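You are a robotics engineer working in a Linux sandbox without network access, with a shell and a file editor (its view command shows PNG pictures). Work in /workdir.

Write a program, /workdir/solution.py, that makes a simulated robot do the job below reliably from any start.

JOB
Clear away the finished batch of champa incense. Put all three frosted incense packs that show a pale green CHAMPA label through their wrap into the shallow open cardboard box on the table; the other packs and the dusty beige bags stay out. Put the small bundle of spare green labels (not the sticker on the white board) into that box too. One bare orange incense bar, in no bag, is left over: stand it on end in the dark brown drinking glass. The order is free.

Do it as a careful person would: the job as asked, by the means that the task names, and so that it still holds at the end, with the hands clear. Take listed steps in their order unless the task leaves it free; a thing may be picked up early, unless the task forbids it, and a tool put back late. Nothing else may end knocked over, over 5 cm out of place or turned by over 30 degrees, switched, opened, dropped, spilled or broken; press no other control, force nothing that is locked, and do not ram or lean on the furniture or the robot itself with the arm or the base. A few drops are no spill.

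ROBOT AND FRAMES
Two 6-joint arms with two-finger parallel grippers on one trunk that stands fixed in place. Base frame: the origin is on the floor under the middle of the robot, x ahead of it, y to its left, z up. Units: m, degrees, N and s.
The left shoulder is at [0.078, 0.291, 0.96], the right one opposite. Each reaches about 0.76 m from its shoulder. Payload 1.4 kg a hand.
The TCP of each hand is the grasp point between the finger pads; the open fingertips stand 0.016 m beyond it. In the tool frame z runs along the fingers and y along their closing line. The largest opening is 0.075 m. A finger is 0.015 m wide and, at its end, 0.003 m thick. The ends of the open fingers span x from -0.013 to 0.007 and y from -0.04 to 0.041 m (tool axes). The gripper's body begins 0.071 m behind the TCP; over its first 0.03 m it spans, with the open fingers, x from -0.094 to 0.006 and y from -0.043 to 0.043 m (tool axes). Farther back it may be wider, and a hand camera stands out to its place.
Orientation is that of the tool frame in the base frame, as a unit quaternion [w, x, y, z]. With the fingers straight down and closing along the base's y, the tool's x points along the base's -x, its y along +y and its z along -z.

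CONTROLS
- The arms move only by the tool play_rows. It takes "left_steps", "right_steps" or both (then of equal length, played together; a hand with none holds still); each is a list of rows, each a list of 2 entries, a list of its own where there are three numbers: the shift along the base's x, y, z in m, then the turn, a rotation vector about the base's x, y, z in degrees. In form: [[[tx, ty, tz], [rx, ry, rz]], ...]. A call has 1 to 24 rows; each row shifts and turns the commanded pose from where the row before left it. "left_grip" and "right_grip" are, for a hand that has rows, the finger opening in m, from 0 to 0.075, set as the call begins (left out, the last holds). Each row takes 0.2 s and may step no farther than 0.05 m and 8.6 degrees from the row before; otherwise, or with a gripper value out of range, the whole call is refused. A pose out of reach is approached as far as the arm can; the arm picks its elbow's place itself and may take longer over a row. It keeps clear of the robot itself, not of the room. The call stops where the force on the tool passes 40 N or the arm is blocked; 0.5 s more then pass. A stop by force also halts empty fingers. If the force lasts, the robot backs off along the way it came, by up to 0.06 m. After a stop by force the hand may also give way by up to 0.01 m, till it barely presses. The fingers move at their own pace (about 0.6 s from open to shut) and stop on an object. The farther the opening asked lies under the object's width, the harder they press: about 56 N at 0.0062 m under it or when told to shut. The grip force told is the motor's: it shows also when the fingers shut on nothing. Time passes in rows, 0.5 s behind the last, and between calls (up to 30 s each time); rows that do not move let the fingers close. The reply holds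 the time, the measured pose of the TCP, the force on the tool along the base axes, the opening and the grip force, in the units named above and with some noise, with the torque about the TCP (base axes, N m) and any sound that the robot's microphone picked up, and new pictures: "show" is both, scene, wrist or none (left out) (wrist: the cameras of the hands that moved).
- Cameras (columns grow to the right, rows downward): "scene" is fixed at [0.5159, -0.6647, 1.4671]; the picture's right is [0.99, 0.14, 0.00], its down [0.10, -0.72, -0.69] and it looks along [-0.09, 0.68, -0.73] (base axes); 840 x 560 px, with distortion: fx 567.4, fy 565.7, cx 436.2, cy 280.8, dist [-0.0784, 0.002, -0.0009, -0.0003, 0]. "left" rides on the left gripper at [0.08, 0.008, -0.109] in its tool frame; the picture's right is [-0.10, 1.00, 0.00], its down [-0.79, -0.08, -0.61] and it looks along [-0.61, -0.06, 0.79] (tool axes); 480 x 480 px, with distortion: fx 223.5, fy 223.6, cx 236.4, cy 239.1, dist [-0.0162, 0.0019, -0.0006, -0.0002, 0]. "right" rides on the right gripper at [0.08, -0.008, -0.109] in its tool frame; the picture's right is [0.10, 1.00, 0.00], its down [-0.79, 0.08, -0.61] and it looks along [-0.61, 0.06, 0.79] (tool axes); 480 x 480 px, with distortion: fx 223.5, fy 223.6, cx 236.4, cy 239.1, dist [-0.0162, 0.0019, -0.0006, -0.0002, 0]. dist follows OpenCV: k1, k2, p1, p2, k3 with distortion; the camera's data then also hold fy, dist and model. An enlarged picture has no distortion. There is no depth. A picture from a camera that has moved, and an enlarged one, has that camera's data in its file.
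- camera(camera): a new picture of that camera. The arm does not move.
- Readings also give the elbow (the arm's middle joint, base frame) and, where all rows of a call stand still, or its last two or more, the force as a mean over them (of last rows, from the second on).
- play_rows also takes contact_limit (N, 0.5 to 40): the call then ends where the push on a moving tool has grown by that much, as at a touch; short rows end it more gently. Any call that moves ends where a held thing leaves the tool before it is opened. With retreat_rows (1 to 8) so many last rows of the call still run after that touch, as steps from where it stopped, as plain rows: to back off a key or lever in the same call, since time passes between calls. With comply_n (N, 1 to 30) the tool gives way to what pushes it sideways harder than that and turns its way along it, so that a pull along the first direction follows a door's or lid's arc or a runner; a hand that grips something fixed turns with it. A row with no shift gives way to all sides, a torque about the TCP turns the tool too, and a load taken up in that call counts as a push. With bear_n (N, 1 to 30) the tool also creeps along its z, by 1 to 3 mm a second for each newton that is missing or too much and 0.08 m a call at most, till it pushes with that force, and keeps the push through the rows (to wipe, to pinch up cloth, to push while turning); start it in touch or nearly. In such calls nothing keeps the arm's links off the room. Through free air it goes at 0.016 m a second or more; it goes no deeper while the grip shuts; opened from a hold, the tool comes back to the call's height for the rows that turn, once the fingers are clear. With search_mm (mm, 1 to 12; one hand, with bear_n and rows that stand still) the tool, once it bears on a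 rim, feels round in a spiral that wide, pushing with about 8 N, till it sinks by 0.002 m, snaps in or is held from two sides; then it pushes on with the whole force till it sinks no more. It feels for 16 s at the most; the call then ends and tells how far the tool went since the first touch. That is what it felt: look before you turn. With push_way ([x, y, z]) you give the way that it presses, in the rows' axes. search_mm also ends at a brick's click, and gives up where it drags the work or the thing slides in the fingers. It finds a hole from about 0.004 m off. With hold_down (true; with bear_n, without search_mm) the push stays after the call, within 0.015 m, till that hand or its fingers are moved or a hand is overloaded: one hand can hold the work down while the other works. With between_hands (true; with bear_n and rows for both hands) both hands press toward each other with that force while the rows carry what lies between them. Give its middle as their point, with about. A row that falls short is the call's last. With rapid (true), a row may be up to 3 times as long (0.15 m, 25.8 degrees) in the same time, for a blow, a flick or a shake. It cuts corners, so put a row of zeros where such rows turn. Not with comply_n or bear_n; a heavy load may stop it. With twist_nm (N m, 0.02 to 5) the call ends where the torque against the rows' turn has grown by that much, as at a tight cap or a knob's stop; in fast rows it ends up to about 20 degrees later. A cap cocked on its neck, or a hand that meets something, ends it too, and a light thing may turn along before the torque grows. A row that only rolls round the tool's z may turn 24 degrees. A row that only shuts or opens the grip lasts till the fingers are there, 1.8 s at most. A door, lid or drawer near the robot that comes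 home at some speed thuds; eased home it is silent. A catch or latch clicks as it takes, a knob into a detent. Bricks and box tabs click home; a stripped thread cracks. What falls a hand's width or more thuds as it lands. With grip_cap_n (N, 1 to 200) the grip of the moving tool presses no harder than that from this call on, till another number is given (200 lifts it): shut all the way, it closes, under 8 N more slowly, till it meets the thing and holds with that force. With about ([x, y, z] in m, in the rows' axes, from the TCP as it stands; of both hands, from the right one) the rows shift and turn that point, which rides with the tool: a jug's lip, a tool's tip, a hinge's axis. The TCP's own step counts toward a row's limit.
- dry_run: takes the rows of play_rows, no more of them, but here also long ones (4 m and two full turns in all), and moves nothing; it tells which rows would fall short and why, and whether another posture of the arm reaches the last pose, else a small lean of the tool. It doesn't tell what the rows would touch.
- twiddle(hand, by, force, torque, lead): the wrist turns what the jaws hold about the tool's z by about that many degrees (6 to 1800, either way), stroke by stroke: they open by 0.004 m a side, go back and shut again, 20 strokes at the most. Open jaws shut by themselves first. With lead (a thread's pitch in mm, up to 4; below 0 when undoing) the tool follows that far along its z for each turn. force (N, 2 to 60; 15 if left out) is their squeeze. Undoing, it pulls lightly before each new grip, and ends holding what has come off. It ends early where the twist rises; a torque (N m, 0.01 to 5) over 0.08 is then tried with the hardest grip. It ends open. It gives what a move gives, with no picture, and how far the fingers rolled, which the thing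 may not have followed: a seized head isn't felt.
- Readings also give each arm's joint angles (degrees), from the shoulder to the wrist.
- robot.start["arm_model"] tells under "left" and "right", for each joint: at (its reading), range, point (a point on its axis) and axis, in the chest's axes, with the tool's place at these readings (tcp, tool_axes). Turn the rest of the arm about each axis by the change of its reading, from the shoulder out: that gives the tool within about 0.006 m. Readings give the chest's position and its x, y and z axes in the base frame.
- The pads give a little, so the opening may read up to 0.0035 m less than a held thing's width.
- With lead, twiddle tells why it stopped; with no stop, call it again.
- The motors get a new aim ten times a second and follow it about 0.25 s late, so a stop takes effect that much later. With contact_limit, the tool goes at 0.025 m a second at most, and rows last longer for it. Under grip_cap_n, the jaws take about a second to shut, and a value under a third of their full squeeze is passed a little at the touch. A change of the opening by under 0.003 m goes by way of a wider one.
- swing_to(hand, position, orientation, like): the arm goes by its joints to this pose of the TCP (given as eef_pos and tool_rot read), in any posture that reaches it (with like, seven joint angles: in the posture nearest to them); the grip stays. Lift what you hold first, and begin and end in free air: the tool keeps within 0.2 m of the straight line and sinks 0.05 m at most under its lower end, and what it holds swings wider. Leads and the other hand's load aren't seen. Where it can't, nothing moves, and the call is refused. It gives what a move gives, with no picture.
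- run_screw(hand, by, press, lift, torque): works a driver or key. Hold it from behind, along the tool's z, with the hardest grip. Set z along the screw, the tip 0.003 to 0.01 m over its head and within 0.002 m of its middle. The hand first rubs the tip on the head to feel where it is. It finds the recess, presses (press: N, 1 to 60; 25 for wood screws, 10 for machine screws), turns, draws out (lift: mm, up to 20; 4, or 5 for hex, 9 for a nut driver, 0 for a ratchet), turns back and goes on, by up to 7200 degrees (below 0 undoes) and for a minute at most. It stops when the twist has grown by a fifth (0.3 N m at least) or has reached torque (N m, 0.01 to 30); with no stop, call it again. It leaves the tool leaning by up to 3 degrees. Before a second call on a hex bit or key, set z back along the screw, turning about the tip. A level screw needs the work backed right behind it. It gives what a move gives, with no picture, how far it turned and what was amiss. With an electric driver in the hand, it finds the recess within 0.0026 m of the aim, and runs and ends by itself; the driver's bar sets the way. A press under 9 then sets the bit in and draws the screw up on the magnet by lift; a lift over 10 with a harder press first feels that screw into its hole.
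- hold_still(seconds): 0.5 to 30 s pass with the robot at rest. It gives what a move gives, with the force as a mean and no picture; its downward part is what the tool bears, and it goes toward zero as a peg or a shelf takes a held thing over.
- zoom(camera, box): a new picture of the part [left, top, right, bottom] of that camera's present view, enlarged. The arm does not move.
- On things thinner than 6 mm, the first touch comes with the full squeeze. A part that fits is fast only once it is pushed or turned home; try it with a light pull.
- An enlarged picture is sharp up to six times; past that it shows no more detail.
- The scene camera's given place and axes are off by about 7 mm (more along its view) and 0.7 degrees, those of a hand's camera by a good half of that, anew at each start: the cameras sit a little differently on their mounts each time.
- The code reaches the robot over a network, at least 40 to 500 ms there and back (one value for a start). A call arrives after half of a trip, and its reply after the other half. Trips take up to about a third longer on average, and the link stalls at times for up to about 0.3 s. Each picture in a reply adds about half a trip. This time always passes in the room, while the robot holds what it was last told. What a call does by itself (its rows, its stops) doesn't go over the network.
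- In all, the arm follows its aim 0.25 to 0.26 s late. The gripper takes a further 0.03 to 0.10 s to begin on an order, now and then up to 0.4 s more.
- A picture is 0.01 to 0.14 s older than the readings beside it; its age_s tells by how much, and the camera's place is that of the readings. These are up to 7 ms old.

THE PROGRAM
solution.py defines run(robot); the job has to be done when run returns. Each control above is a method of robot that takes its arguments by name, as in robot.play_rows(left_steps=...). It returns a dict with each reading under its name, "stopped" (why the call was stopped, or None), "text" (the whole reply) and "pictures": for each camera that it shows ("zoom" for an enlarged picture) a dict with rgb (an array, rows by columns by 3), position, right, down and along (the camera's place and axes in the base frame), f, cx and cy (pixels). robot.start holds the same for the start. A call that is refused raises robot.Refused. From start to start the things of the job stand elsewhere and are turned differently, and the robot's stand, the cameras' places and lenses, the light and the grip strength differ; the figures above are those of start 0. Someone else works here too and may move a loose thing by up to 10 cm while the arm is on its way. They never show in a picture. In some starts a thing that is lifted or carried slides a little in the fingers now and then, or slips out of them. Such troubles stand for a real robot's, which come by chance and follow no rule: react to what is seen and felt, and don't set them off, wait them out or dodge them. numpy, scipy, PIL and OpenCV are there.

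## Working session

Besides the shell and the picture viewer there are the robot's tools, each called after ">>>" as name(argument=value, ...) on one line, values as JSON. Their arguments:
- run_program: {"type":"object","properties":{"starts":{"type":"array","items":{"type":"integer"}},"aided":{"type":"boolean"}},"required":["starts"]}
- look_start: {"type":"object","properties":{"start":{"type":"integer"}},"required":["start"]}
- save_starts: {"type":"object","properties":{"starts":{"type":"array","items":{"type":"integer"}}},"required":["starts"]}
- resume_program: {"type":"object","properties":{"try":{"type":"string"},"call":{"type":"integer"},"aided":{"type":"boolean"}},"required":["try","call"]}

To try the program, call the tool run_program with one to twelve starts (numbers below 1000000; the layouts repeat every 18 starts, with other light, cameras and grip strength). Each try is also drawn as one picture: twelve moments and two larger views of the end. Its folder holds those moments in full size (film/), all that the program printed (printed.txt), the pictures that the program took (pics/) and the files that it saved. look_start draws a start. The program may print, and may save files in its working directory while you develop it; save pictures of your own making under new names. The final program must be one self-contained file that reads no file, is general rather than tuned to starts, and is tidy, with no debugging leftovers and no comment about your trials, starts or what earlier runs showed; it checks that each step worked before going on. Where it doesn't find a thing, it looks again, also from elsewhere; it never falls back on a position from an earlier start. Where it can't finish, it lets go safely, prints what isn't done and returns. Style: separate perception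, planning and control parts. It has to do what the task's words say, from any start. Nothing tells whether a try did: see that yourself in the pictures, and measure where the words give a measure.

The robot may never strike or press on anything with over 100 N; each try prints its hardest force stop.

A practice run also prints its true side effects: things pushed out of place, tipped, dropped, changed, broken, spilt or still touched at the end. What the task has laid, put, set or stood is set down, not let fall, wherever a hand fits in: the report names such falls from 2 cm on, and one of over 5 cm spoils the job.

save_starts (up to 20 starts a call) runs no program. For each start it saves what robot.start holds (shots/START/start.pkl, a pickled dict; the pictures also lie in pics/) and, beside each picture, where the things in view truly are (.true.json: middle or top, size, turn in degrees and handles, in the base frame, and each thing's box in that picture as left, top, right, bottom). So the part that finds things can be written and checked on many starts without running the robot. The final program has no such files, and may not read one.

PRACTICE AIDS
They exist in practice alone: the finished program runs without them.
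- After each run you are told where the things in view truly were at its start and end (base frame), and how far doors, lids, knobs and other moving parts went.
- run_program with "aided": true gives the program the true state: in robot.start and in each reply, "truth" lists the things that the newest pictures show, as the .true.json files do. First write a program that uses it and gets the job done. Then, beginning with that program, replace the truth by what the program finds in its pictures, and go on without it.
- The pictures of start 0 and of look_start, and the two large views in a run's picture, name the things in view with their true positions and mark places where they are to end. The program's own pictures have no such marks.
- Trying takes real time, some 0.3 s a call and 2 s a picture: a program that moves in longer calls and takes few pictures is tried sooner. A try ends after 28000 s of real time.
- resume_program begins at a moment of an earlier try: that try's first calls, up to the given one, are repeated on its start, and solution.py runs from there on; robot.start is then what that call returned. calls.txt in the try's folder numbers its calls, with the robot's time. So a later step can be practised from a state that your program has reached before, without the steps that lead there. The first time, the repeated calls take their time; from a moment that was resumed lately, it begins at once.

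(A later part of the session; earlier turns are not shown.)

```bash
cd /workdir; cat runs/017_start149/trace.txt | cut -c1-220 | head -260
```

```text
   #1 left rows 6 wall 15/15 t 1.8 p [427. 160. 942.] F [-5.  1. -1.] w 0.0751  
   #2 left rows 7 wall 17/33 t 4.0 p [460. 340. 947.] F [5. 0. 1.] w 0.0751  
   #3 left rows 14 wall 36/69 t 7.6 p [ 241.  441. 1000.] F [ 0. -1.  0.] w 0.0751  
calibrate edge 0.297 [[0.7, 0.5, -1.3, 3.0, 1.3, -1.0], [-0.2, 0.8, -0.2, 0.8, -0.4, 1.6]]
find_holders box [ 466. -170.] -80 s0.74 glass [648. -75.] 0 s0.83
survey box [ 466. -170.] -80 s0.74 | glass [648. -75.] 0 s0.83 | bowl [ 427. -473.] 0 s0.89 | bowl [654. 233.] 0 s0.70 | pack [474. 113.] -6 s0.91 | pack [480. 151.] -6 s0.82 | pack [469. 191.] -6 s0.79 | bar [464.  18.]
next_action ==== shift bar [464.  18.] -1 s0.89 left pitch 15 at [402.  19. 766.] open 36 to [340. 312. 766.] cost 3.4
   #8 left rows 14 wall 42/168 t 34.8 p [405.  17. 839.] F [-4.  3.  0.] w 0.036  
locate n 58 shift [-0.  5. -0.] own [-0.5, -0.2, 0.4, 0.2, -0.2, -0.7]
find_holders box [ 466. -170.] -80 s0.74 glass [648. -75.] 0 s0.83
   #9 left rows 3 wall 7/176 t 37.0 p [408.  11. 799.] F [ 1. -1.  0.] w 0.036  
confirm bar [465.  17.] 0 s0.89 | wrist: bar [467.  17.] 0 s0.84 like 0.53 0.95
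   #10 left rows 2 wall 5/181 t 38.4 p [409.  10. 791.] F [-3.  4.  1.] w 0.036  
   #11 left rows 4 wall 21/202 t 40.8 p [407.   9. 771.] F [ 3. -2. -0.] w 0.036 stopped in row 4 (left hand): the force on the tool changed by as much as was asked; the c 
   #12 left rows 2 wall 12/214 t 42.3 p [406.   9. 769.] F [-7.  6. 11.] w 0.036  
touch_down height 2.8 off [-2.  0.  3.]
   #13 left rows 1 wall 2/216 t 43.3 p [408.   8. 770.] F [-4.  4. 10.] w 0.0134  
   #14 left rows 4 wall 10/225 t 44.7 p [407.   8. 844.] F [ 4. -1. -2.] w 0.0134  
   #15 left rows 14 wall 32/257 t 48.6 p [348. 309. 832.] F [ 2. -0. -2.] w 0.0134  
find_holders box [ 466. -170.] -80 s0.74 glass [648. -75.] 0 s0.83
locate n 15 shift [ 3. -0. -1.] own [0.1, 0.1, 0.1, -0.9, -0.1, 0.6]
   #16 left rows 2 wall 5/263 t 50.5 p [347. 309. 822.] F [ 1. -1.  1.] w 0.0134  
   #17 left rows 7 wall 31/295 t 53.9 p [341. 312. 768.] F [-4. -1.  1.] w 0.0134 stopped in row 7 (left hand): the force on the tool changed by as much as was asked; the c 
touch_down height 1.4 off [-3.  1.  1.]
   #18 left rows 1 wall 3/297 t 55.4 p [340. 312. 768.] F [ 0. -1.  0.] w 0.0254  
   #19 left rows 3 wall 7/304 t 56.6 p [338. 311. 844.] F [-0. -0. -2.] w 0.0254  
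   #20 left rows 14 wall 29/334 t 60.5 p [248. 442. 994.] F [-1. -1. -3.] w 0.0254  
find_holders box [ 466. -170.] -80 s0.75 glass [648. -75.] 0 s0.84
survey box [ 466. -170.] -80 s0.75 | glass [648. -75.] 0 s0.84 | bowl [ 427. -473.] 0 s0.89 | bowl [654. 233.] 0 s0.72 | pack [474. 113.] -6 s0.91 | pack [480. 151.] -6 s0.82 | pack [469. 191.] -6 s0.79 | bundle [682. 13
next_action ==== put bar [336. 247.] -90 s0.83 left pitch -9 at [336. 177. 767.] open 30 to [641. -67. 908.] cost 2.1
   #23 left rows 14 wall 34/381 t 74.5 p [340. 172. 834.] F [-0.  1.  2.] w 0.0306  
locate n 66 shift [ 4. -2.  2.] own [0.0, 0.3, -1.1, 0.4, 0.3, 0.4]
find_holders box [ 466. -170.] -80 s0.75 glass [648. -76.] 0 s0.82
   #24 left rows 3 wall 8/389 t 76.7 p [337. 175. 793.] F [-0.  0.  1.] w 0.0306  
confirm bar [334. 247.] -89 s0.83 | wrist: bar [334. 248.] -89 s0.71 like 0.64 0.96
   #25 left rows 2 wall 5/394 t 78.0 p [336. 175. 784.] F [-2.  3.  2.] w 0.0306  
   #26 left rows 4 wall 15/409 t 80.1 p [335. 176. 766.] F [-1.  1.  0.] w 0.0306 stopped in row 4 (left hand): the force on the tool changed by as much as was asked; the c 
   #27 left rows 2 wall 9/419 t 81.9 p [332. 178. 766.] F [ 0. -2.  1.] w 0.0303 stopped in row 2 (left hand): the force on the tool changed by as much as was asked; the c 
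touch_down height 4.5 off [-2.  1.  5.]
   #28 left rows 1 wall 2/421 t 82.9 p [333. 178. 766.] F [-0. -2.  0.] w 0.0138  
   #29 left rows 3 wall 7/428 t 84.1 p [334. 177. 842.] F [ 0. -0. -2.] w 0.0138  
   #30 left rows 15 wall 31/459 t 88.3 p [ 638.  -66. 1086.] F [-8.  4. -3.] w 0.0137  
find_holders box [ 466. -170.] -80 s0.67 glass [648. -76.] 0 s0.82
find_bar_foot [ 3. -2. -3.] s0.74 expected foot [645. -74. 926.] top [ 646.  -75. 1096.]
   #32 left rows 3 wall 6/466 t 90.0 p [ 638.  -66. 1060.] F [ 5. -4.  1.] w 0.0137  
find_bar_foot [ 2. -2. -2.] s0.75 expected foot [643. -74. 899.] top [ 647.  -76. 1069.]
   #34 left rows 2 wall 7/474 t 91.4 p [ 638.  -66. 1044.] F [ 3. -2.  1.] w 0.0137  
   #35 left rows 13 wall 63/537 t 98.0 p [639. -65. 919.] F [-3.  2.  5.] w 0.0137  
touch_down height 1.6 off [ 3. -2.  2.]
   #36 left rows 2 wall 6/542 t 99.0 p [639. -66. 920.] F [-4.  2.  1.] w 0.0137  
   #37 left rows 1 wall 1/543 t 100.0 p [639. -66. 921.] F [-4.  2.  0.] w 0.0436  
   #38 left rows 4 wall 10/553 t 101.5 p [ 642.  -68. 1022.] F [-1.  0. -2.] w 0.0436  
   #39 left rows 19 wall 36/589 t 106.3 p [252. 442. 996.] F [2. 1. 2.] w 0.0436  
find_holders box [ 466. -170.] -80 s0.75 glass [648. -76.] 0 s0.71
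bar_in_glass 0.79
find_holders box [ 466. -170.] -80 s0.75 glass [648. -76.] 0 s0.71
survey box [ 466. -170.] -80 s0.75 | glass [648. -76.] 0 s0.71 | bowl [ 427. -473.] 0 s0.89 | bowl [654. 233.] 0 s0.72 | pack [474. 113.] -6 s0.91 | pack [480. 151.] -6 s0.82 | pack [469. 191.] -6 s0.79 | bundle [682. 13
next_action ==== push pack [480. 151.] -6 s0.82 left pitch 25 at [592. 138. 766.] open 8 to [450. 154. 766.] cost 2.2
   #41 left rows 14 wall 35/634 t 118.2 p [598. 135. 840.] F [-5.  1.  1.] w 0.0088  
locate n 48 shift [-5.  1.  1.] own [0.2, -0.4, 0.4, 1.0, 0.5, -0.0]
find_holders box [ 466. -170.] -80 s0.74 glass [648. -75.] 0 s0.71
   #42 left rows 3 wall 8/643 t 120.3 p [606. 134. 800.] F [ 3. -1.  1.] w 0.0088  
confirm pack [480. 151.] -6 s0.82 | wrist: None like 0.67 -1.00
   #43 left rows 2 wall 4/647 t 121.9 p [607. 134. 796.] F [ 0. -0.  2.] w 0.0088  
   #44 left rows 4 wall 6/653 t 123.0 p [604. 134. 790.] F [-8.  3.  0.] w 0.0088 stopped in row 1 (left hand): the force on the tool changed by as much as was asked; the c 
   #45 left rows 4 wall 25/678 t 125.4 p [605. 134. 771.] F [ 3. -1.  8.] w 0.0088  
touch_down height 4.9 off [ 2. -1.  5.]
   #46 left rows 9 wall 20/697 t 127.8 p [464. 149. 772.] F [ 4. -0. -2.] w 0.0088  
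   #47 left rows 3 wall 8/705 t 129.1 p [466. 148. 850.] F [ 0. -0. -2.] w 0.0088  
   #48 left rows 12 wall 24/730 t 132.4 p [256. 445. 999.] F [2. 1. 1.] w 0.0088  
find_holders box [ 466. -170.] -80 s0.75 glass [648. -75.] 0 s0.71
survey box [ 466. -170.] -80 s0.75 | glass [648. -75.] 0 s0.71 | bowl [ 427. -473.] 0 s0.89 | bowl [654. 233.] 0 s0.72 | bundle [682. 135.] 67 s0.89 | pack [474. 113.] -5 s0.90 | pack [365. 162.] -6 s0.83 | pack [469. 19
next_action ==== shift pack [474. 113.] -5 s0.90 left pitch 3 at [472. 113. 766.] open 72 to [434.  65. 766.] cost 1.7
   #53 left rows 13 wall 32/776 t 146.7 p [483. 108. 838.] F [-6.  3. -0.] w 0.0719  
locate n 90 shift [ 1.  0. -1.] own [-0.1, 0.1, -0.0, -0.3, -0.2, -0.2]
find_holders box [ 466. -170.] -80 s0.73 glass [648. -75.] 0 s0.71
   #54 left rows 3 wall 7/784 t 148.8 p [485. 106. 803.] F [-4.  1.  1.] w 0.0719  
confirm pack [474. 113.] -5 s0.90 | wrist: pack [478. 111.] -6 s0.48 like 0.81 0.90
   #55 left rows 2 wall 3/788 t 150.5 p [485. 106. 800.] F [0. 0. 1.] w 0.0719  
   #56 left rows 5 wall 23/811 t 153.2 p [480. 109. 767.] F [1. 1. 9.] w 0.0719  
touch_down height 3.0 off [1. 1. 3.]
   #57 left rows 1 wall 2/812 t 154.4 p [480. 109. 766.] F [-0.  1.  8.] w 0.0359  
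   #58 left rows 4 wall 10/823 t 155.8 p [482. 110. 843.] F [-2.  1. -3.] w 0.0357  
   #59 left rows 8 wall 20/843 t 158.5 p [445.  61. 830.] F [ 6. -2. -1.] w 0.0357  
find_holders box [ 466. -170.] -80 s0.73 glass [648. -75.] 0 s0.72
locate n 49 shift [-0.  1. -2.] own [-0.2, -0.2, 0.9, -0.8, -0.4, 0.0]
   #60 left rows 2 wall 7/850 t 160.4 p [448.  59. 824.] F [ 2. -0.  1.] w 0.0357  
   #61 left rows 8 wall 35/885 t 164.3 p [443.  59. 770.] F [-0. -2.  1.] w 0.0357 stopped in row 8 (left hand): the force on the tool changed by as much as was asked; the c 
   #62 left rows 3 wall 16/901 t 166.3 p [443.  58. 767.] F [-2.  2. 12.] w 0.0357  
touch_down height 1.2 off [ 1. -0.  1.]
   #63 left rows 2 wall 6/907 t 167.3 p [444.  59. 769.] F [-3.  1.  2.] w 0.0357  
   #64 left rows 1 wall 2/909 t 168.4 p [447.  56. 770.] F [ 1. -1.  2.] w 0.0476  
   #65 left rows 3 wall 8/917 t 169.7 p [447.  56. 845.] F [ 0.  0. -2.] w 0.0476  
   #66 left rows 13 wall 28/946 t 173.3 p [252. 444. 997.] F [3. 2. 1.] w 0.0476  
find_holders box [ 466. -170.] -80 s0.75 glass [648. -75.] 0 s0.71
survey box [ 466. -170.] -80 s0.75 | glass [648. -75.] 0 s0.71 | bowl [ 427. -473.] 0 s0.89 | bowl [654. 233.] 0 s0.72 | bundle [682. 135.] 67 s0.89 | pack [469. 190.] -6 s0.75 | pack [436.  64.] 38 s0.91 | pack [365. 16
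next_action ==== put pack [436.  64.] 38 s0.91 right pitch 15 at [432.  61. 766.] open 72 to [ 434. -165.  770.] cost 0.5
   #72 right rows 17 wall 38/1000 t 188.3 p [435.  62. 846.] F [-6. -4. -0.] w 0.0722  
locate n 48 shift [-2. -1.  1.] own [0.1, -0.1, 0.0, 0.5, 0.4, 0.1]
find_holders box [ 466. -170.] -80 s0.71 glass [648. -75.] 0 s0.71
   #73 right rows 3 wall 8/1008 t 190.4 p [438.  65. 808.] F [-1.  0.  2.] w 0.0722  
confirm pack [438.  63.] 37 s0.91 | wrist: pack [439.  64.] 37 s0.58 like 0.77 0.94
   #74 right rows 2 wall 5/1014 t 192.0 p [439.  63. 799.] F [-9. -8. -0.] w 0.0722  
   #75 right rows 4 wall 21/1035 t 194.3 p [444.  68. 770.] F [-1. -1.  5.] w 0.0722  
touch_down height -2.7 off [ 4.  3. -3.]
   #76 right rows 1 wall 2/1036 t 196.0 p [446.  68. 770.] F [-3. -1.  4.] w 0.0355  
   #77 right rows 4 wall 10/1046 t 197.4 p [444.  65. 838.] F [ 1.  2. -3.] w 0.0355  
   #78 right rows 11 wall 24/1071 t 200.7 p [ 439. -166.  868.] F [ 5.  2. -0.] w 0.0355  
find_holders box [ 466. -170.] -80 s0.69 glass [648. -75.] 0 s0.71
locate n 14 shift [ 6.  8. -3.] own [0.4, 0.5, -0.1, -2.1, -0.7, 0.4]
   #79 right rows 2 wall 5/1077 t 202.6 p [ 434. -170.  857.] F [2. 1. 2.] w 0.0355  
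   #80 right rows 10 wall 46/1124 t 207.4 p [ 437. -169.  772.] F [-1.  0. -1.] w 0.0355 stopped in row 10 (right hand): the force on the tool changed by as much as was asked; the 
touch_down height -5.6 off [ 1.  1. -6.]
   #81 right rows 1 wall 1/1125 t 208.5 p [ 437. -169.  772.] F [ 0.  1. -0.] w 0.0476  
   #82 right rows 4 wall 8/1133 t 209.9 p [ 434. -170.  879.] F [ 0.  1. -1.] w 0.0476  
   #83 right rows 15 wall 30/1163 t 213.9 p [ 248. -444. 1004.] F [ 3. -1.  1.] w 0.0476  
find_holders box [ 466. -170.] -80 s0.75 glass [648. -75.] 0 s0.71
covers_box_floor 0.7096774193548387
find_holders box [ 466. -170.] -80 s0.75 glass [648. -75.] 0 s0.71
survey box [ 466. -170.] -80 s0.75 | glass [648. -75.] 0 s0.71 | bowl [ 427. -473.] 0 s0.89 | bowl [654. 233.] 0 s0.72 | bundle [682. 135.] 67 s0.89 | pack [469. 190.] -6 s0.75 | pack [365. 163.] -6 s0.81
next_action ==== shift pack [365. 163.] -6 s0.81 left pitch -3 at [352. 164. 766.] open 69 to [410.  64. 766.] cost 1.7
   #84 left rows 11 wall 25/1195 t 223.4 p [359. 159. 833.] F [-3.  3. -0.] w 0.0687  
locate n 50 shift [ 3. -0.  1.] own [-0.1, 0.1, -0.5, 0.0, 0.0, -0.1]
find_holders box [ 466. -170.] -80 s0.74 glass [648. -75.] 0 s0.71
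   #85 left rows 3 wall 7/1203 t 225.6 p [361. 157. 796.] F [-0.  1.  2.] w 0.0687  
confirm pack [366. 159.] -6 s0.81 | wrist: pack [366. 159.] -6 s0.51 like 0.78 0.91
   #86 left rows 2 wall 5/1208 t 227.2 p [361. 155. 787.] F [1. 0. 1.] w 0.0687  
   #87 left rows 4 wall 20/1228 t 229.5 p [355. 156. 767.] F [ 0. -1.  0.] w 0.0687 stopped in row 4 (left hand): the force on the tool changed by as much as was asked; the c 
   #88 left rows 3 wall 13/1241 t 231.1 p [356. 156. 764.] F [ 2. -0. 12.] w 0.0687  
touch_down height 2.1 off [ 0. -0.  2.]
   #89 left rows 1 wall 2/1243 t 232.8 p [357. 156. 765.] F [ 3. -1. 13.] w 0.0336  
   #90 left rows 4 wall 10/1253 t 234.2 p [357. 156. 840.] F [-1. -0. -3.] w 0.0336  
   #91 left rows 8 wall 21/1275 t 237.0 p [418.  61. 833.] F [-4.  2. -1.] w 0.0336  
find_holders box [ 466. -170.] -80 s0.73 glass [648. -75.] 0 s0.72
locate n 39 shift [-1. -1. -1.] own [0.4, -0.2, 0.3, -0.2, 0.8, 0.6]
   #92 left rows 2 wall 7/1282 t 238.9 p [421.  59. 824.] F [ 1. -0.  0.] w 0.0336  
   #93 left rows 8 wall 33/1315 t 242.6 p [416.  60. 770.] F [-0.  0.  1.] w 0.0336 stopped in row 8 (left hand): the force on the tool changed by as much as was asked; the c 
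   #94 left rows 3 wall 13/1328 t 244.4 p [417.  60. 767.] F [-7.  3. 12.] w 0.0336  
touch_down height 1.8 off [-1.  0.  2.]
   #95 left rows 2 wall 5/1333 t 245.4 p [418.  60. 769.] F [-2.  1.  2.] w 0.0336  
   #96 left rows 1 wall 1/1335 t 246.4 p [418.  60. 769.] F [1. 0. 2.] w 0.046  
   #97 left rows 3 wall 9/1343 t 247.6 p [418.  60. 842.] F [-0.  0. -1.] w 0.046  
   #98 left rows 13 wall 27/1371 t 251.3 p [250. 444. 996.] F [ 1.  0. -1.] w 0.046  
find_holders box [ 466. -170.] -80 s0.75 glass [648. -75.] 0 s0.71
survey box [ 466. -170.] -80 s0.75 | glass [648. -75.] 0 s0.71 | bowl [ 427. -473.] 0 s0.89 | bowl [654. 233.] 0 s0.72 | bundle [682. 135.] 67 s0.89 | pack [418.  76.] 40 s0.89 | pack [469. 190.] -6 s0.76
next_action ==== put pack [418.  76.] 40 s0.89 right pitch 15 at [415.  73. 766.] open 69 to [ 495. -155.  770.] cost 0.4
   #104 right rows 17 wall 36/1420 t 265.1 p [422.  74. 848.] F [-5. -5. -1.] w 0.0694  
locate n 58 shift [-2. -1.  1.] own [0.2, -0.2, 0.0, 0.5, 0.3, 0.1]
find_holders box [ 466. -170.] -80 s0.72 glass [648. -75.] 0 s0.71
   #105 right rows 4 wall 8/1429 t 267.5 p [426.  78. 812.] F [-1.  0.  1.] w 0.0694  
confirm pack [418.  76.] 40 s0.89 | wrist: pack [425.  75.] 40 s0.51 like 0.78 0.96
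   #106 right rows 2 wall 4/1434 t 269.1 p [426.  78. 807.] F [-2. -2.  0.] w 0.0694  
   #107 right rows 5 wall 5/1439 t 270.1 p [426.  79. 807.] F [-4. -4.  0.] w 0.0694 stopped in row 1 (right hand): the force on the tool changed by as much as was asked; the  
   #108 right rows 6 wall 27/1466 t 273.1 p [419.  77. 770.] F [-1. -2.  7.] w 0.0693  
touch_down height -1.8 off [-2. -1. -2.]
   #109 right rows 1 wall 2/1468 t 274.8 p [422.  76. 770.] F [-1. -1.  7.] w 0.0339  
   #110 right rows 4 wall 10/1478 t 276.3 p [422.  74. 842.] F [ 3.  5. -1.] w 0.0339  
   #111 right rows 11 wall 24/1502 t 279.5 p [ 504. -155.  873.] F [3. 1. 0.] w 0.0339  
find_holders box [ 464. -170.] -80 s0.65 glass [648. -75.] 0 s0.71
locate n 44 shift [-1. -3.  3.] own [-0.7, -0.3, -0.1, 0.8, -0.8, -1.1]
   #112 right rows 2 wall 6/1509 t 281.6 p [ 504. -153.  866.] F [ 3. -0.  2.] w 0.0339  
   #113 right rows 11 wall 48/1557 t 287.0 p [ 501. -145.  773.] F [ 1.  0. -0.] w 0.0339 stopped in row 11 (right hand): the force on the tool changed by as much as was asked; the 
touch_down height 0.3 off [-2.  5.  0.]
   #114 right rows 1 wall 1/1558 t 288.0 p [ 501. -145.  773.] F [-1. -1.  0.] w 0.0455  
   #115 right rows 4 wall 8/1566 t 289.4 p [ 501. -145.  876.] F [ 2. -0. -3.] w 0.0455  
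   #116 right rows 15 wall 26/1593 t 293.4 p [ 251. -444. 1002.] F [ 2. -1.  2.] w 0.0455  
find_holders box [ 466. -170.] -80 s0.86 glass [648. -75.] 0 s0.71
covers_box_floor 0.7785111844517785
find_holders box [ 466. -170.] -80 s0.86 glass [648. -75.] 0 s0.71
survey box [ 466. -170.] -80 s0.86 | glass [648. -75.] 0 s0.71 | bowl [ 427. -473.] 0 s0.89 | bowl [654. 233.] 0 s0.71 | bundle [682. 135.] 67 s0.89 | pack [469. 190.] -6 s0.76
next_action ==== put pack [469. 190.] -6 s0.76 left pitch 39 at [450. 192. 765.] open 75 to [ 461. -137.  783.] cost 2.0
   #117 left rows 11 wall 20/1617 t 300.6 p [458. 190. 839.] F [0. 1. 2.] w 0.075  
locate n 49 shift [-5.  1. -1.] own [-0.1, -0.6, 1.0, -0.1, -0.6, 0.0]
find_holders box [ 466. -170.] -80 s0.86 glass [648. -75.] 0 s0.70
   #118 left rows 3 wall 6/1624 t 302.9 p [462. 189. 799.] F [0. 1. 2.] w 0.075  
confirm pack [469. 188.] -6 s0.76 | wrist: pack [469. 188.] -6 s0.67 like 0.81 0.75
   #119 left rows 2 wall 5/1629 t 304.4 p [462. 187. 789.] F [-1.  1.  3.] w 0.075  
   #120 left rows 4 wall 13/1643 t 306.4 p [460. 187. 772.] F [-2.  0.  2.] w 0.0749 stopped in row 4 (left hand): the force on the tool changed by as much as was asked; the c 
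   #121 left rows 2 wall 11/1653 t 308.0 p [459. 186. 772.] F [-1.  0.  1.] w 0.075 stopped in row 2 (left hand): the force on the tool changed by as much as was asked; the c 
touch_down height 3.2 off [ 0. -0.  3.]
   #122 left rows 1 wall 2/1655 t 309.6 p [459. 186. 772.] F [-0.  1.  0.] w 0.0413  
   #123 left rows 3 wall 8/1663 t 310.8 p [455. 188. 845.] F [ 0. -0. -3.] w 0.0413  
   #124 left rows 12 wall 22/1685 t 314.3 p [ 470. -140.  886.] F [-6.  6. -1.] w 0.0413  
find_holders box [ 467. -169.] -80 s0.69 glass [648. -76.] 0 s0.70
locate n 28 shift [ 4.  1. -7.] own [0.2, 0.6, 0.2, -0.9, 1.9, -0.0]
   #125 left rows 2 wall 5/1691 t 316.3 p [ 465. -142.  875.] F [ 1. -1.  2.] w 0.0413  
   #126 left rows 11 wall 5/1697 t 317.4 p [ 463. -140.  866.] F [-0.  1. -1.] w 0.0413 stopped in row 1 (left hand): the force on the tool changed by as much as was asked; the c 
   #127 left rows 10 wall 46/1743 t 322.6 p [ 473. -157.  795.] F [-1.  2.  8.] w 0.0417  
touch_down height 1.3 off [  9. -14.   1.]
   #128 left rows 3 wall 8/1751 t 323.9 p [ 473. -158.  797.] F [-4.  4.  1.] w 0.0417  
   #129 left rows 1 wall 1/1752 t 325.2 p [ 474. -160.  799.] F [ 3. -4. -0.] w 0.0536  
   #130 left rows 4 wall 9/1761 t 326.6 p [ 476. -161.  907.] F [-0. -0. -2.] w 0.0536  
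   #131 left rows 19 wall 42/1804 t 331.5 p [ 253.  438. 1007.] F [4. 2. 2.] w 0.0536  
find_holders box [ 466. -169.] -80 s0.85 glass [648. -75.] 0 s0.70
covers_box_floor 0.8802880288028803
find_holders box [ 467. -170.] -80 s0.86 glass [648. -75.] 0 s0.71
survey box [ 467. -170.] -80 s0.86 | glass [648. -75.] 0 s0.71 | bowl [ 427. -473.] 0 s0.89 | bowl [654. 233.] 0 s0.71 | bundle [682. 135.] 67 s0.89
next_action ==== push bundle [682. 135.] 67 s0.89 left pitch 35 at [713. 162. 764.] open 8 to [646. 111. 764.] cost 11.5
   #132 left rows 15 wall 36/1843 t 338.7 p [720. 156. 851.] F [-10.   3.  -0.] w 0.0082  
locate n 31 shift [-8. -4.  2.] own [0.7, -0.8, 0.1, 2.6, 1.0, 0.8]
find_holders box [ 467. -170.] -80 s0.87 glass [648. -75.] 0 s0.71
   #133 left rows 4 wall 9/1853 t 341.3 p [729. 157. 812.] F [ 1. -0.  1.] w 0.0082  
confirm bundle [693. 137.] 67 s0.89 | wrist: bundle [693. 137.] 67 s0.70 like 0.80 0.92
   #134 left rows 2 wall 4/1857 t 342.6 p [738. 160. 811.] F [-16.   3.   1.] w 0.0082  
   #135 left rows 5 wall 7/1864 t 343.9 p [743. 163. 810.] F [ 5. -2. -1.] w 0.0082 stopped in row 2 (left hand): the force on the tool changed by as much as was asked; the c 
   #136 left rows 6 wall 5/1869 t 345.1 p [740. 165. 810.] F [-10.   3.   0.] w 0.0082 stopped in row 2 (left hand): the force on the tool changed by as much as was asked; the c 
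   #137 left rows 6 wall 10/1880 t 346.6 p [740. 170. 791.] F [ 3. -1.  0.] w 0.0082 stopped in row 3 (left hand): the force on the tool passed its limit at 40 N (the readings 
   #138 left rows 4 wall 21/1900 t 349.0 p [745. 170. 776.] F [-5.  0.  6.] w 0.0082  
touch_down height 6.5 off [6. 3. 7.]
   #139 left rows 7 wall 16/1917 t 351.1 p [679. 112. 777.] F [12. -4. -0.] w 0.0081  
   #140 left rows 3 wall 7/1924 t 352.3 p [679. 113. 847.] F [-1. -0. -2.] w 0.0082  
   #141 left rows 16 wall 33/1957 t 356.6 p [ 257.  448. 1000.] F [3. 1. 2.] w 0.0082  
find_holders box [ 467. -170.] -80 s0.86 glass [648. -75.] 0 s0.70
survey box [ 467. -170.] -80 s0.86 | glass [648. -75.] 0 s0.70 | bowl [ 427. -473.] 0 s0.89 | bowl [654. 233.] 0 s0.72 | bundle [682. 135.] 67 s0.90
note !!!! the push has not moved it
next_action ==== push bundle [682. 135.] 67 s0.90 left pitch 35 at [712. 162. 764.] open 8 to [646. 111. 764.] cost 12.4
   #143 left rows 15 wall 33/1995 t 364.1 p [725. 163. 845.] F [-17.   4.   0.] w 0.0082  
locate n 34 shift [-5. -3.  1.] own [0.7, -0.5, 0.1, 1.4, 1.6, 0.4]
find_holders box [ 466. -170.] -80 s0.86 glass [648. -75.] 0 s0.70
   #144 left rows 3 wall 8/2003 t 366.1 p [730. 163. 808.] F [ 2. -1.  1.] w 0.0082  
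confirm bundle [693. 136.] 71 s0.90 | wrist: bundle [693. 136.] 71 s0.67 like 0.78 0.93
   #145 left rows 2 wall 5/2008 t 367.6 p [740. 167. 805.] F [-13.   2.   2.] w 0.0082  
   #146 left rows 5 wall 5/2014 t 368.8 p [738. 167. 797.] F [ 5. -0. -1.] w 0.0082 stopped in row 2 (left hand): the force on the tool changed by as much as was asked; the c 
   #147 left rows 5 wall 15/2029 t 370.7 p [734. 167. 781.] F [13. -3. -3.] w 0.0082 stopped in row 3 (left hand): the force on the tool changed by as much as was asked; the c 
   #148 left rows 4 wall 18/2047 t 372.9 p [741. 168. 775.] F [ 8. -2.  4.] w 0.0083  
touch_down height 6.9 off [3. 0. 7.]
   #149 left rows 7 wall 14/2062 t 375.1 p [682. 115. 788.] F [11. -3. -1.] w 0.0081  
   #150 left rows 4 wall 10/2071 t 376.6 p [683. 118. 865.] F [-2. -0. -2.] w 0.0082  
   #151 left rows 16 wall 31/2103 t 380.9 p [ 263.  452. 1005.] F [3. 1. 2.] w 0.0082  
find_holders box [ 467. -170.] -80 s0.86 glass [648. -75.] 0 s0.71
survey box [ 467. -170.] -80 s0.86 | glass [648. -75.] 0 s0.71 | bowl [ 427. -473.] 0 s0.89 | bowl [654. 233.] 0 s0.72 | bundle [677. 130.] 64 s0.90
note !!!! the push has not moved it
next_action ==== push bundle [677. 130.] 64 s0.90 left pitch 40 at [708. 157. 763.] open 8 to [638. 110. 763.] cost 11.0
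   #153 left rows 16 wall 33/2140 t 388.7 p [722. 160. 845.] F [-9.  3.  0.] w 0.0082  
locate n 22 shift [1. 3. 1.] own [-0.1, -0.0, 0.0, 0.0, 0.2, -1.2]
find_holders box [ 467. -170.] -80 s0.86 glass [648. -75.] 0 s0.71
   #154 left rows 4 wall 9/2150 t 391.0 p [724. 158. 810.] F [ 1. -0.  1.] w 0.0082  
confirm bundle [678. 125.] 64 s0.90 | wrist: bundle [683. 122.] 64 s0.78 like 0.69 0.87
   #155 left rows 2 wall 4/2154 t 392.3 p [725. 154. 807.] F [-9.  4.  2.] w 0.0082  
   #156 left rows 5 wall 7/2160 t 393.5 p [724. 154. 800.] F [12. -4. -3.] w 0.0082 stopped in row 2 (left hand): the force on the tool changed by as much as was asked; the c 
   #157 left rows 6 wall 6/2166 t 394.7 p [723. 152. 800.] F [ 3. -1. -1.] w 0.0082 stopped in row 2 (left hand): the force on the tool changed by as much as was asked; the c 
   #158 left rows 5 wall 23/2189 t 397.7 p [725. 146. 776.] F [ 3. -2. -0.] w 0.0082 stopped in row 5 (left hand): the force on the tool changed by as much as was asked; the c 
touch_down height 10.0 off [ 2. -3. 10.]
   #159 left rows 6 wall 12/2202 t 399.5 p [657. 103. 776.] F [ 6. -2. -1.] w 0.0081  
   #160 left rows 3 wall 7/2208 t 400.8 p [655. 106. 847.] F [-6.  4. -0.] w 0.0082  
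   #161 left rows 16 wall 29/2237 t 405.0 p [258. 449. 999.] F [3. 1. 2.] w 0.0082  
find_holders box [ 467. -170.] -80 s0.86 glass [648. -75.] 0 s0.71
survey box [ 467. -170.] -80 s0.86 | glass [648. -75.] 0 s0.71 | bowl [ 427. -473.] 0 s0.89 | bowl [654. 233.] 0 s0.73 | bundle [624. 110.] 56 s0.90
next_action ==== put bundle [624. 110.] 56 s0.90 left pitch 33 at [619. 113. 766.] open 64 to [ 425. -109.  798.] cost 2.0
   #163 left rows 15 wall 29/2268 t 410.6 p [633. 112. 842.] F [-8.  2. -0.] w 0.0638  
locate n 43 shift [4. 2. 2.] own [-0.2, -0.2, 0.1, -0.8, 0.2, -0.3]
find_holders box [ 467. -170.] -80 s0.86 glass [648. -75.] 0 s0.71
   #164 left rows 3 wall 6/2275 t 412.7 p [630. 111. 804.] F [-1.  0.  2.] w 0.0638  
confirm bundle [626. 105.] 56 s0.90 | wrist: bundle [630. 102.] 56 s0.77 like 0.80 0.81
   #165 left rows 2 wall 3/2278 t 414.0 p [628. 107. 793.] F [-7.  2.  1.] w 0.0638  
   #166 left rows 4 wall 18/2296 t 416.6 p [634. 103. 775.] F [-6.  2.  0.] w 0.0638 stopped in row 4 (left hand): the force on the tool changed by as much as was asked; the c 
   #167 left rows 3 wall 11/2307 t 418.1 p [637. 102. 774.] F [ 4. -1.  7.] w 0.0638  
touch_down height 6.8 off [ 6. -3.  7.]
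   #168 left rows 1 wall 1/2308 t 419.7 p [642. 103. 773.] F [-8.  2.  6.] w 0.0467  
   #169 left rows 4 wall 7/2315 t 421.1 p [640. 104. 843.] F [-4.  1. -2.] w 0.0467  
```

```bash
cd /workdir; cat src/00_head.py src/50_control.py src/60_job.py
```

```text
"""Clear away a batch of champa incense.

The three CHAMPA packs and the bundle of spare labels go into the cardboard box, and the bare
bar is stood on end in the glass.  The file has five parts: geometry, perception, planning,
control and the job itself.  Lengths are in metres and angles in radians unless a name says
otherwise; all poses are in the robot's base frame.
"""
import contextlib
import copy
import itertools
from dataclasses import dataclass, field, replace

import cv2
import numpy as np
from scipy import ndimage
from scipy.optimize import least_squares
from scipy.spatial.transform import Rotation

cv2.setNumThreads(1)

# ======================================================================================
# Control
# ======================================================================================

class Trouble(Exception):
    """A step has not worked out."""


class Body:
    """Moves the arms along paths of true joint angles and minds what they have been told."""

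    ROW_SHIFT, ROW_TURN, MOST_ROWS = 0.046, 8 * DEG, 24
    STILL = [[0.0, 0.0, 0.0], [0.0, 0.0, 0.0]]
    SAG = 0.012                              # how far a soft arm stays behind when it turns to rise
    # Newtons that count as a touch in each attempt, and the height up to which that is believed.
    TOUCHES = ((9, 0.003), (15, 0.007), (22, 0.01), (22, 0.01))

    def __init__(self, robot):
        self.robot, self.reply = robot, robot.start
        self.aims = {hand: read_pose(robot.start, hand) for hand in HANDS}
        self.offsets = {hand: np.zeros(6) for hand in HANDS}       # true joint angles less their readings

    def joints(self, hand):
        return arm_joints(hand, *read_pose(self.reply, hand)) + self.offsets[hand]

    def pose(self, hand):
        return arm_pose(hand, self.joints(hand))

    def width(self, hand):
        return self.reply[hand + "_grip_width"]

    def follow(self, paths, grips=None, show="none", pace=1.0):
        """Play a path for one hand or for both; the hands come to rest before a picture."""
        rows = {hand: self._rows(hand, path, pace) for hand, path in paths.items()}
        count = max(map(len, rows.values())) + (1 if show == "none" else 2)
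        calls = np.array_split(np.arange(count), -(-count // self.MOST_ROWS))
        for part in calls:
            steps = {hand: [own[k] if k < len(own) else self.STILL for k in part] for hand, own in rows.items()}
            if self._play(steps, grips or {}, show=show if part is calls[-1] else "none"):
                raise Trouble(self.reply["stopped"].split(";")[0])
        return self.reply

    def move(self, hand, pose, **options):
        return self.follow({hand: straight(hand, self.pose(hand), pose)}, **options)

    def grip(self, hand, opening):
        self._play({hand: [self.STILL]}, {hand: opening})
        return self.width(hand)

    def rise(self, hand, height):
        """Go straight up, as far as the arm reaches."""
        start = self.pose(hand)
        path = straight(hand, start, raised(start, height + self.SAG))
        reached = np.isfinite(path).all(1).cumprod().sum()
        if reached > 1:
            self.follow({hand: path[:reached]})

    def relax(self, hand):
        """Take the command back to where the hand is, so that it presses no more."""
        if np.linalg.norm(self.aims[hand][0] - read_pose(self.reply, hand)[0]) > 0.005:
            self.follow({hand: np.array([self.joints(hand)] * 2)})

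    def touch_down(self, hand, pose, beyond):
        """Feel down to a pose, and at most so far beyond it; tells how far above it the hand has stopped.

        Friction keeps the joints behind their command, so that lag is measured and made up for.
        It can also feign a touch, so after an early one the hand tries again more firmly.
        """
        height = self.pose(hand)[0][2] - pose[0][2]
        self.move(hand, raised(pose, height - 0.012))
        lag = arm_joints(hand, *self.aims[hand]) - arm_joints(hand, *read_pose(self.reply, hand))
        for force, believed in self.TOUCHES:
            start = raised(pose, self.pose(hand)[0][2] - pose[0][2])
            rows = self._rows(hand, straight(hand, start, raised(pose, -beyond)) + lag, 0.25)
            touched = self._play({hand: rows[:self.MOST_ROWS]}, {}, contact_limit=force)
            height = self.pose(hand)[0][2] - pose[0][2]
            if not touched or height < believed:
                break
        return height

    def _rows(self, hand, path, pace):
        joints = np.vstack([arm_joints(hand, *self.aims[hand]), path[1:] - self.offsets[hand]])
        if not np.isfinite(joints).all():
            raise Trouble("a pose is out of reach")
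        position, axes = arm_pose(hand, joints)
        effort = np.maximum(np.linalg.norm(np.diff(position, axis=0), axis=1) / self.ROW_SHIFT,
                            Rotation.from_matrix(axes[1:] @ axes[:-1].transpose(0, 2, 1)).magnitude() / self.ROW_TURN)
        progress = np.r_[0, np.cumsum(effort / pace + 1e-9)]
        marks = np.linspace(0, progress[-1], int(np.ceil(progress[-1])) + 1)
        position, axes = arm_pose(hand, np.array([np.interp(marks, progress, angles) for angles in joints.T]).T)
        return [[(position[k + 1] - position[k]).tolist(), (turn_between(axes[k], axes[k + 1]) / DEG).tolist()]
                for k in range(len(marks) - 1)]

    def _play(self, steps, grips, **options):
        """Play rows; tells whether the call was stopped."""
        options.update({hand + "_steps": rows for hand, rows in steps.items()})
        options.update({hand + "_grip": float(opening) for hand, opening in grips.items()})
        try:
            self.reply = self.robot.play_rows(**options)
        except self.robot.Refused as refusal:
            raise Trouble(f"a move was refused ({refusal})") from refusal
        for hand, rows in steps.items():
            for shift, rotation in rows:
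                position, axes = self.aims[hand]
                self.aims[hand] = position + shift, turn(np.array(rotation) * DEG) @ axes
            if self.reply["stopped"] or any(key.startswith(hand + " hand out of reach") for key in self.reply):
                self.aims[hand] = read_pose(self.reply, hand)
        if "left the tool" in (self.reply["stopped"] or ""):
            raise Trouble("it has slipped from the fingers")
        return bool(self.reply["stopped"])


# ======================================================================================
# The job
# ======================================================================================

class Job:
    """Looks, does the best next action, and looks again, until all is done."""

    MOST_ACTIONS, MOST_SETBACKS = 36, 12
    PARK = (0.24, 0.44, 1.0)                 # the left hand's; the right one's is opposite
    # The tools' forward lean and their places for the pictures that the cameras are calibrated by.
    FIRST_LOOKS = ((0.0, {"left": (0.43, 0.16, 0.94), "right": (0.35, -0.2, 0.96)}),
                   (20 * DEG, {"left": (0.46, 0.34, 0.95), "right": (0.46, -0.03, 0.95)}))
    LOOKOUTS = ((0.45, 0.1), (0.42, -0.2), (0.62, -0.05), (0.55, 0.25), (0.3, 0.0), (0.55, -0.35))
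    LAST_LOOK = 0.03                         # how high over its grasp a hand takes its last picture
    GRIP_WIDTHS = {"bar": (LEAST_GRIP, 0.02), "pack": (0.026, 0.048), "bundle": (0.026, 0.054)}

    def __init__(self, robot):
        self.eyes = Eyes(robot)
        self.body = Body(robot)
        self.setbacks = []
        self.aim = None                      # the hand and the pose that the present step is about
        self.unconfirmed = []
        self.held = None                     # the action whose thing is in a hand
        self.placed = None                   # the thing that has just been let go where it belongs

    @property
    def scene(self):
        return self.eyes.scene

    def work(self):
        self.get_bearings()
        lookouts = list(self.LOOKOUTS)
        for _ in range(self.MOST_ACTIONS):
            if not self.undone() or len(self.setbacks) >= self.MOST_SETBACKS:
                return
            action = self.planner().next_action() if self.scene.box and self.scene.glass else None
            if action:
                self.attempt(action)
                lookouts = list(self.LOOKOUTS)
            elif lookouts:
                self.scene.loose = [thing for thing in self.scene.loose if thing.view.camera != "scene"]
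                self.look_at(lookouts.pop(0))
            else:
                return

    def undone(self):
        return [kind for kind in COUNTS if self.scene is None or self.scene.to_do(kind)]

    def planner(self):
        return Planner(self.scene, self.eyes.errors, self.setbacks)

    def note(self, trouble):
        print(f"Another try is needed: {trouble}.")
        self.setbacks.append(self.aim)

    # ---- looking ----

    def get_bearings(self):
        """Calibrate the cameras against each other and take stock of the table."""
        views = [self.eyes.view(self.body.reply, hand) for hand in HANDS]
        for pitch, places in self.FIRST_LOOKS:
            reply = self.move_both({h: (np.array(places[h]), tool_axes(0.0, pitch)) for h in HANDS}, "wrist")
            views += [self.eyes.view(reply, hand) for hand in HANDS]
        reply = self.move_both({hand: self.park_pose(hand) for hand in HANDS}, "scene")
        self.eyes.calibrate(reply, views)
        self.eyes.survey(reply, views[::-1])

    def look_at(self, place):
        """Take stock again, with a hand's picture of a place besides."""
        hand, pose = self.planner().lookout(np.asarray(place))
        view = self.eyes.located(self.travel(hand, pose, MAX_OPENING, "wrist"), hand)
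        self.eyes.survey(self.park(hand), [view])

    def locate_hand(self, reply, hand):
        view = self.eyes.located(reply, hand, held_points(self.held) if self.held else None)
        self.body.offsets[hand] = view.error
        return view

    def holders_moved(self, view):
        before = self.scene.box, self.scene.glass
        self.eyes.find_holders([view])
        return any(np.abs(old.corners() - new.corners()).max() > 0.012
                   for old, new in zip(before, (self.scene.box, self.scene.glass)))

    # ---- moving ----

    def move_both(self, poses, show):
        """Take both hands, high over everything, to their poses."""
        return self.body.follow({hand: between(self.body.joints(hand), arm_joints(hand, *pose), 30)
                                 for hand, pose in poses.items()}, show=show)

    def travel(self, hand, pose, opening, show):
        """Go through the air to a pose; the fingers go to the opening, if one is given."""
        self.body.offsets[hand] = self.eyes.errors[hand]
        room = Room(self.scene, self.held and self.held.thing)
        route = find_route(room, hand, self.body.joints(hand), arm_joints(hand, *pose), self.body.offsets[hand],
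                           opening or self.body.width(hand), self.held and held_points(self.held))
        return self.body.follow({hand: route}, {hand: opening} if opening else {}, show)

    def park_pose(self, hand):
        return np.array(self.PARK) * [1, SIDE[hand], 1], tool_axes(0.0, 15 * DEG)

    def park(self, hand):
        try:
            return self.travel(hand, self.park_pose(hand), None, "scene")
        except Trouble:
            self.body.rise(hand, 0.08)
            return self.travel(hand, self.park_pose(hand), None, "scene")

    # ---- actions ----

    def attempt(self, action):
        """Do an action, get the arm out of the way, and see what has come of it."""
        hand, thing = action.hand, action.thing
        self.placed, moved, to_do = None, False, self.scene.to_do(thing.kind)
        try:
            pose = self.approach(action)
            (self.push if action.kind == "push" else self.pick)(action, pose)
            moved = True
            if self.held:
                self.carry(hand)
        except Trouble as trouble:
            self.note(trouble)
            self.back_off(hand)
        if moved or thing.view.camera != "scene" or thing in self.scene.misses:
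            self.scene.loose.remove(thing)
        reply = self.park(hand)
        if self.placed:
            self.check_placed(self.placed, self.eyes.view(reply, "scene"))
        slipped = thing if self.scene.dropped.get(thing.kind) is thing else None
        self.eyes.survey(reply, slipped=slipped)
        if moved and action.kind == "push" and any(np.linalg.norm(other.centre - thing.centre) < 0.01
                                                   for other in self.scene.loose):
            self.note("the push has not moved it")
        away = self.scene.box.centre - self.scene.viewpoint[:2]
        for distance in (0.14, -0.04):
            if slipped and thing.kind in self.scene.unseen():
                self.look_at(self.scene.box.centre + distance * away / np.linalg.norm(away))
        if slipped and self.scene.to_do(thing.kind) < to_do:
            print(f"The {thing.kind} has slipped into its place; it was not set down.")

    def approach(self, action):
        """Go close above the thing and look again; gives the tool's pose for where it truly lies."""
        hand, thing = action.hand, action.thing
        pose = compose(thing.frame, action.grasp)
        self.aim = hand, pose
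        reply = self.travel(hand, raised(pose, action.hover), action.opening, "both")
        self.scene.clutter.clear([self.locate_hand(reply, hand)], self.scene.things())
        if self.holders_moved(self.eyes.view(reply, "scene")):
            raise Trouble("the box or the glass has been moved")
        reply = self.body.move(hand, raised(pose, self.LAST_LOOK), show="both")
        close = self.eyes.view(reply, hand)
        close.error = self.body.offsets[hand]
        unmoved = any(np.linalg.norm(thing.centre - centre) < 0.006 for centre in self.unconfirmed)
        found = self.eyes.confirm(thing, close, self.eyes.view(reply, "scene"), unmoved)
        if found is None:
            self.unconfirmed.append(thing.centre)
            raise Trouble("it is not where it was seen")
        return compose(found.frame, action.grasp)

    def push(self, action, start):
        hand = action.hand
        if self.body.touch_down(hand, start, 0.012) > 0.011:
            raise Trouble("the fingers have not got down behind it")
        end = start[0] + action.goal[0] - action.thing.frame[0]
        self.body.move(hand, (at_height(end, self.body.pose(hand)[0][2]), start[1]), pace=0.45)
        self.body.rise(hand, action.hover)

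    def pick(self, action, pose):
        hand, thing = action.hand, action.thing
        least, most = (LEAST_GRIP, 0.056) if thing.fallen else self.GRIP_WIDTHS[thing.kind]
        height = self.body.touch_down(hand, pose, 0.005 if thing.foot > BOX_FLOOR else 0.014)
        if height > 0.013:
            raise Trouble("the fingers have not got down beside it")
        if not least < self.body.grip(hand, 0.0) < most:
            self.body.grip(hand, action.opening)
            if thing.fallen:
                self.scene.misses.append(thing)
            raise Trouble("the fingers have not closed on it")
        self.held = replace(action, grasp=raised(action.grasp, max(height - 0.003, 0.0)))

    def still_holds(self):
        if self.held and self.body.width(self.held.hand) < LEAST_GRIP:
            self.scene.dropped[self.held.thing.kind] = self.held.thing
            self.held = None
        return bool(self.held)

    def check_held(self):
        if not self.still_holds():
            raise Trouble("it has slipped from the fingers")

    def carry(self, hand):
        """Lift the held thing and set it down at its goal."""
        self.body.rise(hand, self.held.hover)
        for _ in range(3):
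            self.check_held()
            action = self.held
            where = "table" if action.kind == "shift" else "glass" if action.thing.kind == "bar" else "box"
            pose = compose(action.goal, action.grasp)
            self.aim = hand, pose
            reply = self.travel(hand, raised(pose, HOVER[where]), None, "both")
            self.check_held()
            whole = self.eyes.view(reply, "scene")
            if not self.holders_moved(whole):
                break
            self.held = self.planner().new_goal(action, (action.kind, "shift")) or action
        else:
            raise Trouble("its place keeps changing")
        if where == "glass":
            pose = self.aim_bar(action, pose, whole)
        else:
            self.locate_hand(reply, hand)
        self.set_down(hand, pose, where)
        if where != "table":
            position, axes = action.goal
            heading = np.arctan2(axes[1, 0], axes[0, 0])
            self.placed = replace(action.thing, centre=position[:2], heading=heading, foot=position[2], tilt=0.0)

    def aim_bar(self, action, pose, view):
        """Bring the hanging bar's foot over the middle of the glass; gives the corrected goal of the tool."""
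        hand, (length, _, height) = action.hand, action.thing.size
        ends = (np.array([(-length, 0, height), (length, 0, height)]) / 2 - action.grasp[0]) @ action.grasp[1]
        ends = ends[np.argsort(ends @ pose[1][2])]
        for above in (0.155, None):
            position, axes = self.body.pose(hand)
            error = self.eyes.bar_foot_error(view, *(position + ends @ axes.T))
            if error is None:
                raise Trouble("its foot is not seen over the glass")
            corrected = pose[0] - error, pose[1]
            if above:
                view = self.eyes.view(self.body.move(hand, raised(corrected, above), show="scene"), "scene")
        return corrected

    def set_down(self, hand, pose, where):
        expected = 0.0 if where == "glass" else self.held.goal[0][2] - TABLE_Z
        height = self.body.touch_down(hand, pose, expected + 0.022)
        self.check_held()
        if expected + height > (0.03 if where == "table" else 0.052):
            raise Trouble("something is in the way where it should go")
        self.let_go(hand, 0.014 if where == "glass" else RELEASE_SLACK)
        self.body.rise(hand, min(HOVER[where], 0.1))

    def let_go(self, hand, slack):
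        self.body.relax(hand)
        self.body.grip(hand, min(self.body.width(hand) + 0.002 + 2 * slack, MAX_OPENING))
        self.held = None

    def back_off(self, hand):
        """After trouble: rise clear of everything, and lay what is still held down on the table."""
        for _ in range(3):
            try:
                position, axes = self.body.pose(hand)
                held = held_points(self.held) if self.still_holds() else [(0, 0, FINGER_TIP)]
                clear = HOVER["glass" if self.held and self.held.thing.kind == "bar" else "box"]
                self.body.rise(hand, max(TABLE_Z + clear - (position + held @ axes.T)[:, 2].min(), 0.0))
                if self.held:
                    spare = self.planner().new_goal(self.held, ("shift", "put")) or self.held
                    self.held = replace(spare, hover=0.0)
                    self.carry(hand)
                return
            except Trouble as trouble:
                if self.held:
                    self.note(trouble)
        self.put_down_here()

    def put_down_here(self):
        """The last resort: lower what is held until it rests on something, and let go."""
        if self.still_holds():
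            hand = self.held.hand
            position, axes = self.body.pose(hand)
            self.body.touch_down(hand, (at_height(position, TABLE_Z + FINGER_TIP), axes), 0.01)
            self.let_go(hand, RELEASE_SLACK)
            self.body.rise(hand, HOVER["box"])

    def check_placed(self, thing, view):
        self.eyes.find_holders([view])
        if thing.kind == "bar":
            self.scene.bar_stands = self.eyes.bar_is_in_glass(view)
            return
        share = covers_box_floor(view, self.scene.box, thing)
        if share is None or share > 0.2:
            self.scene.boxed.append(thing)


def run(robot):
    job = Job(robot)
    try:
        job.work()
    except Exception as trouble:
        print(f"The job cannot go on: {trouble}.")
        with contextlib.suppress(Trouble):
            job.put_down_here()
    for kind in job.undone():
        print(f"Not done: {kind}.")
```

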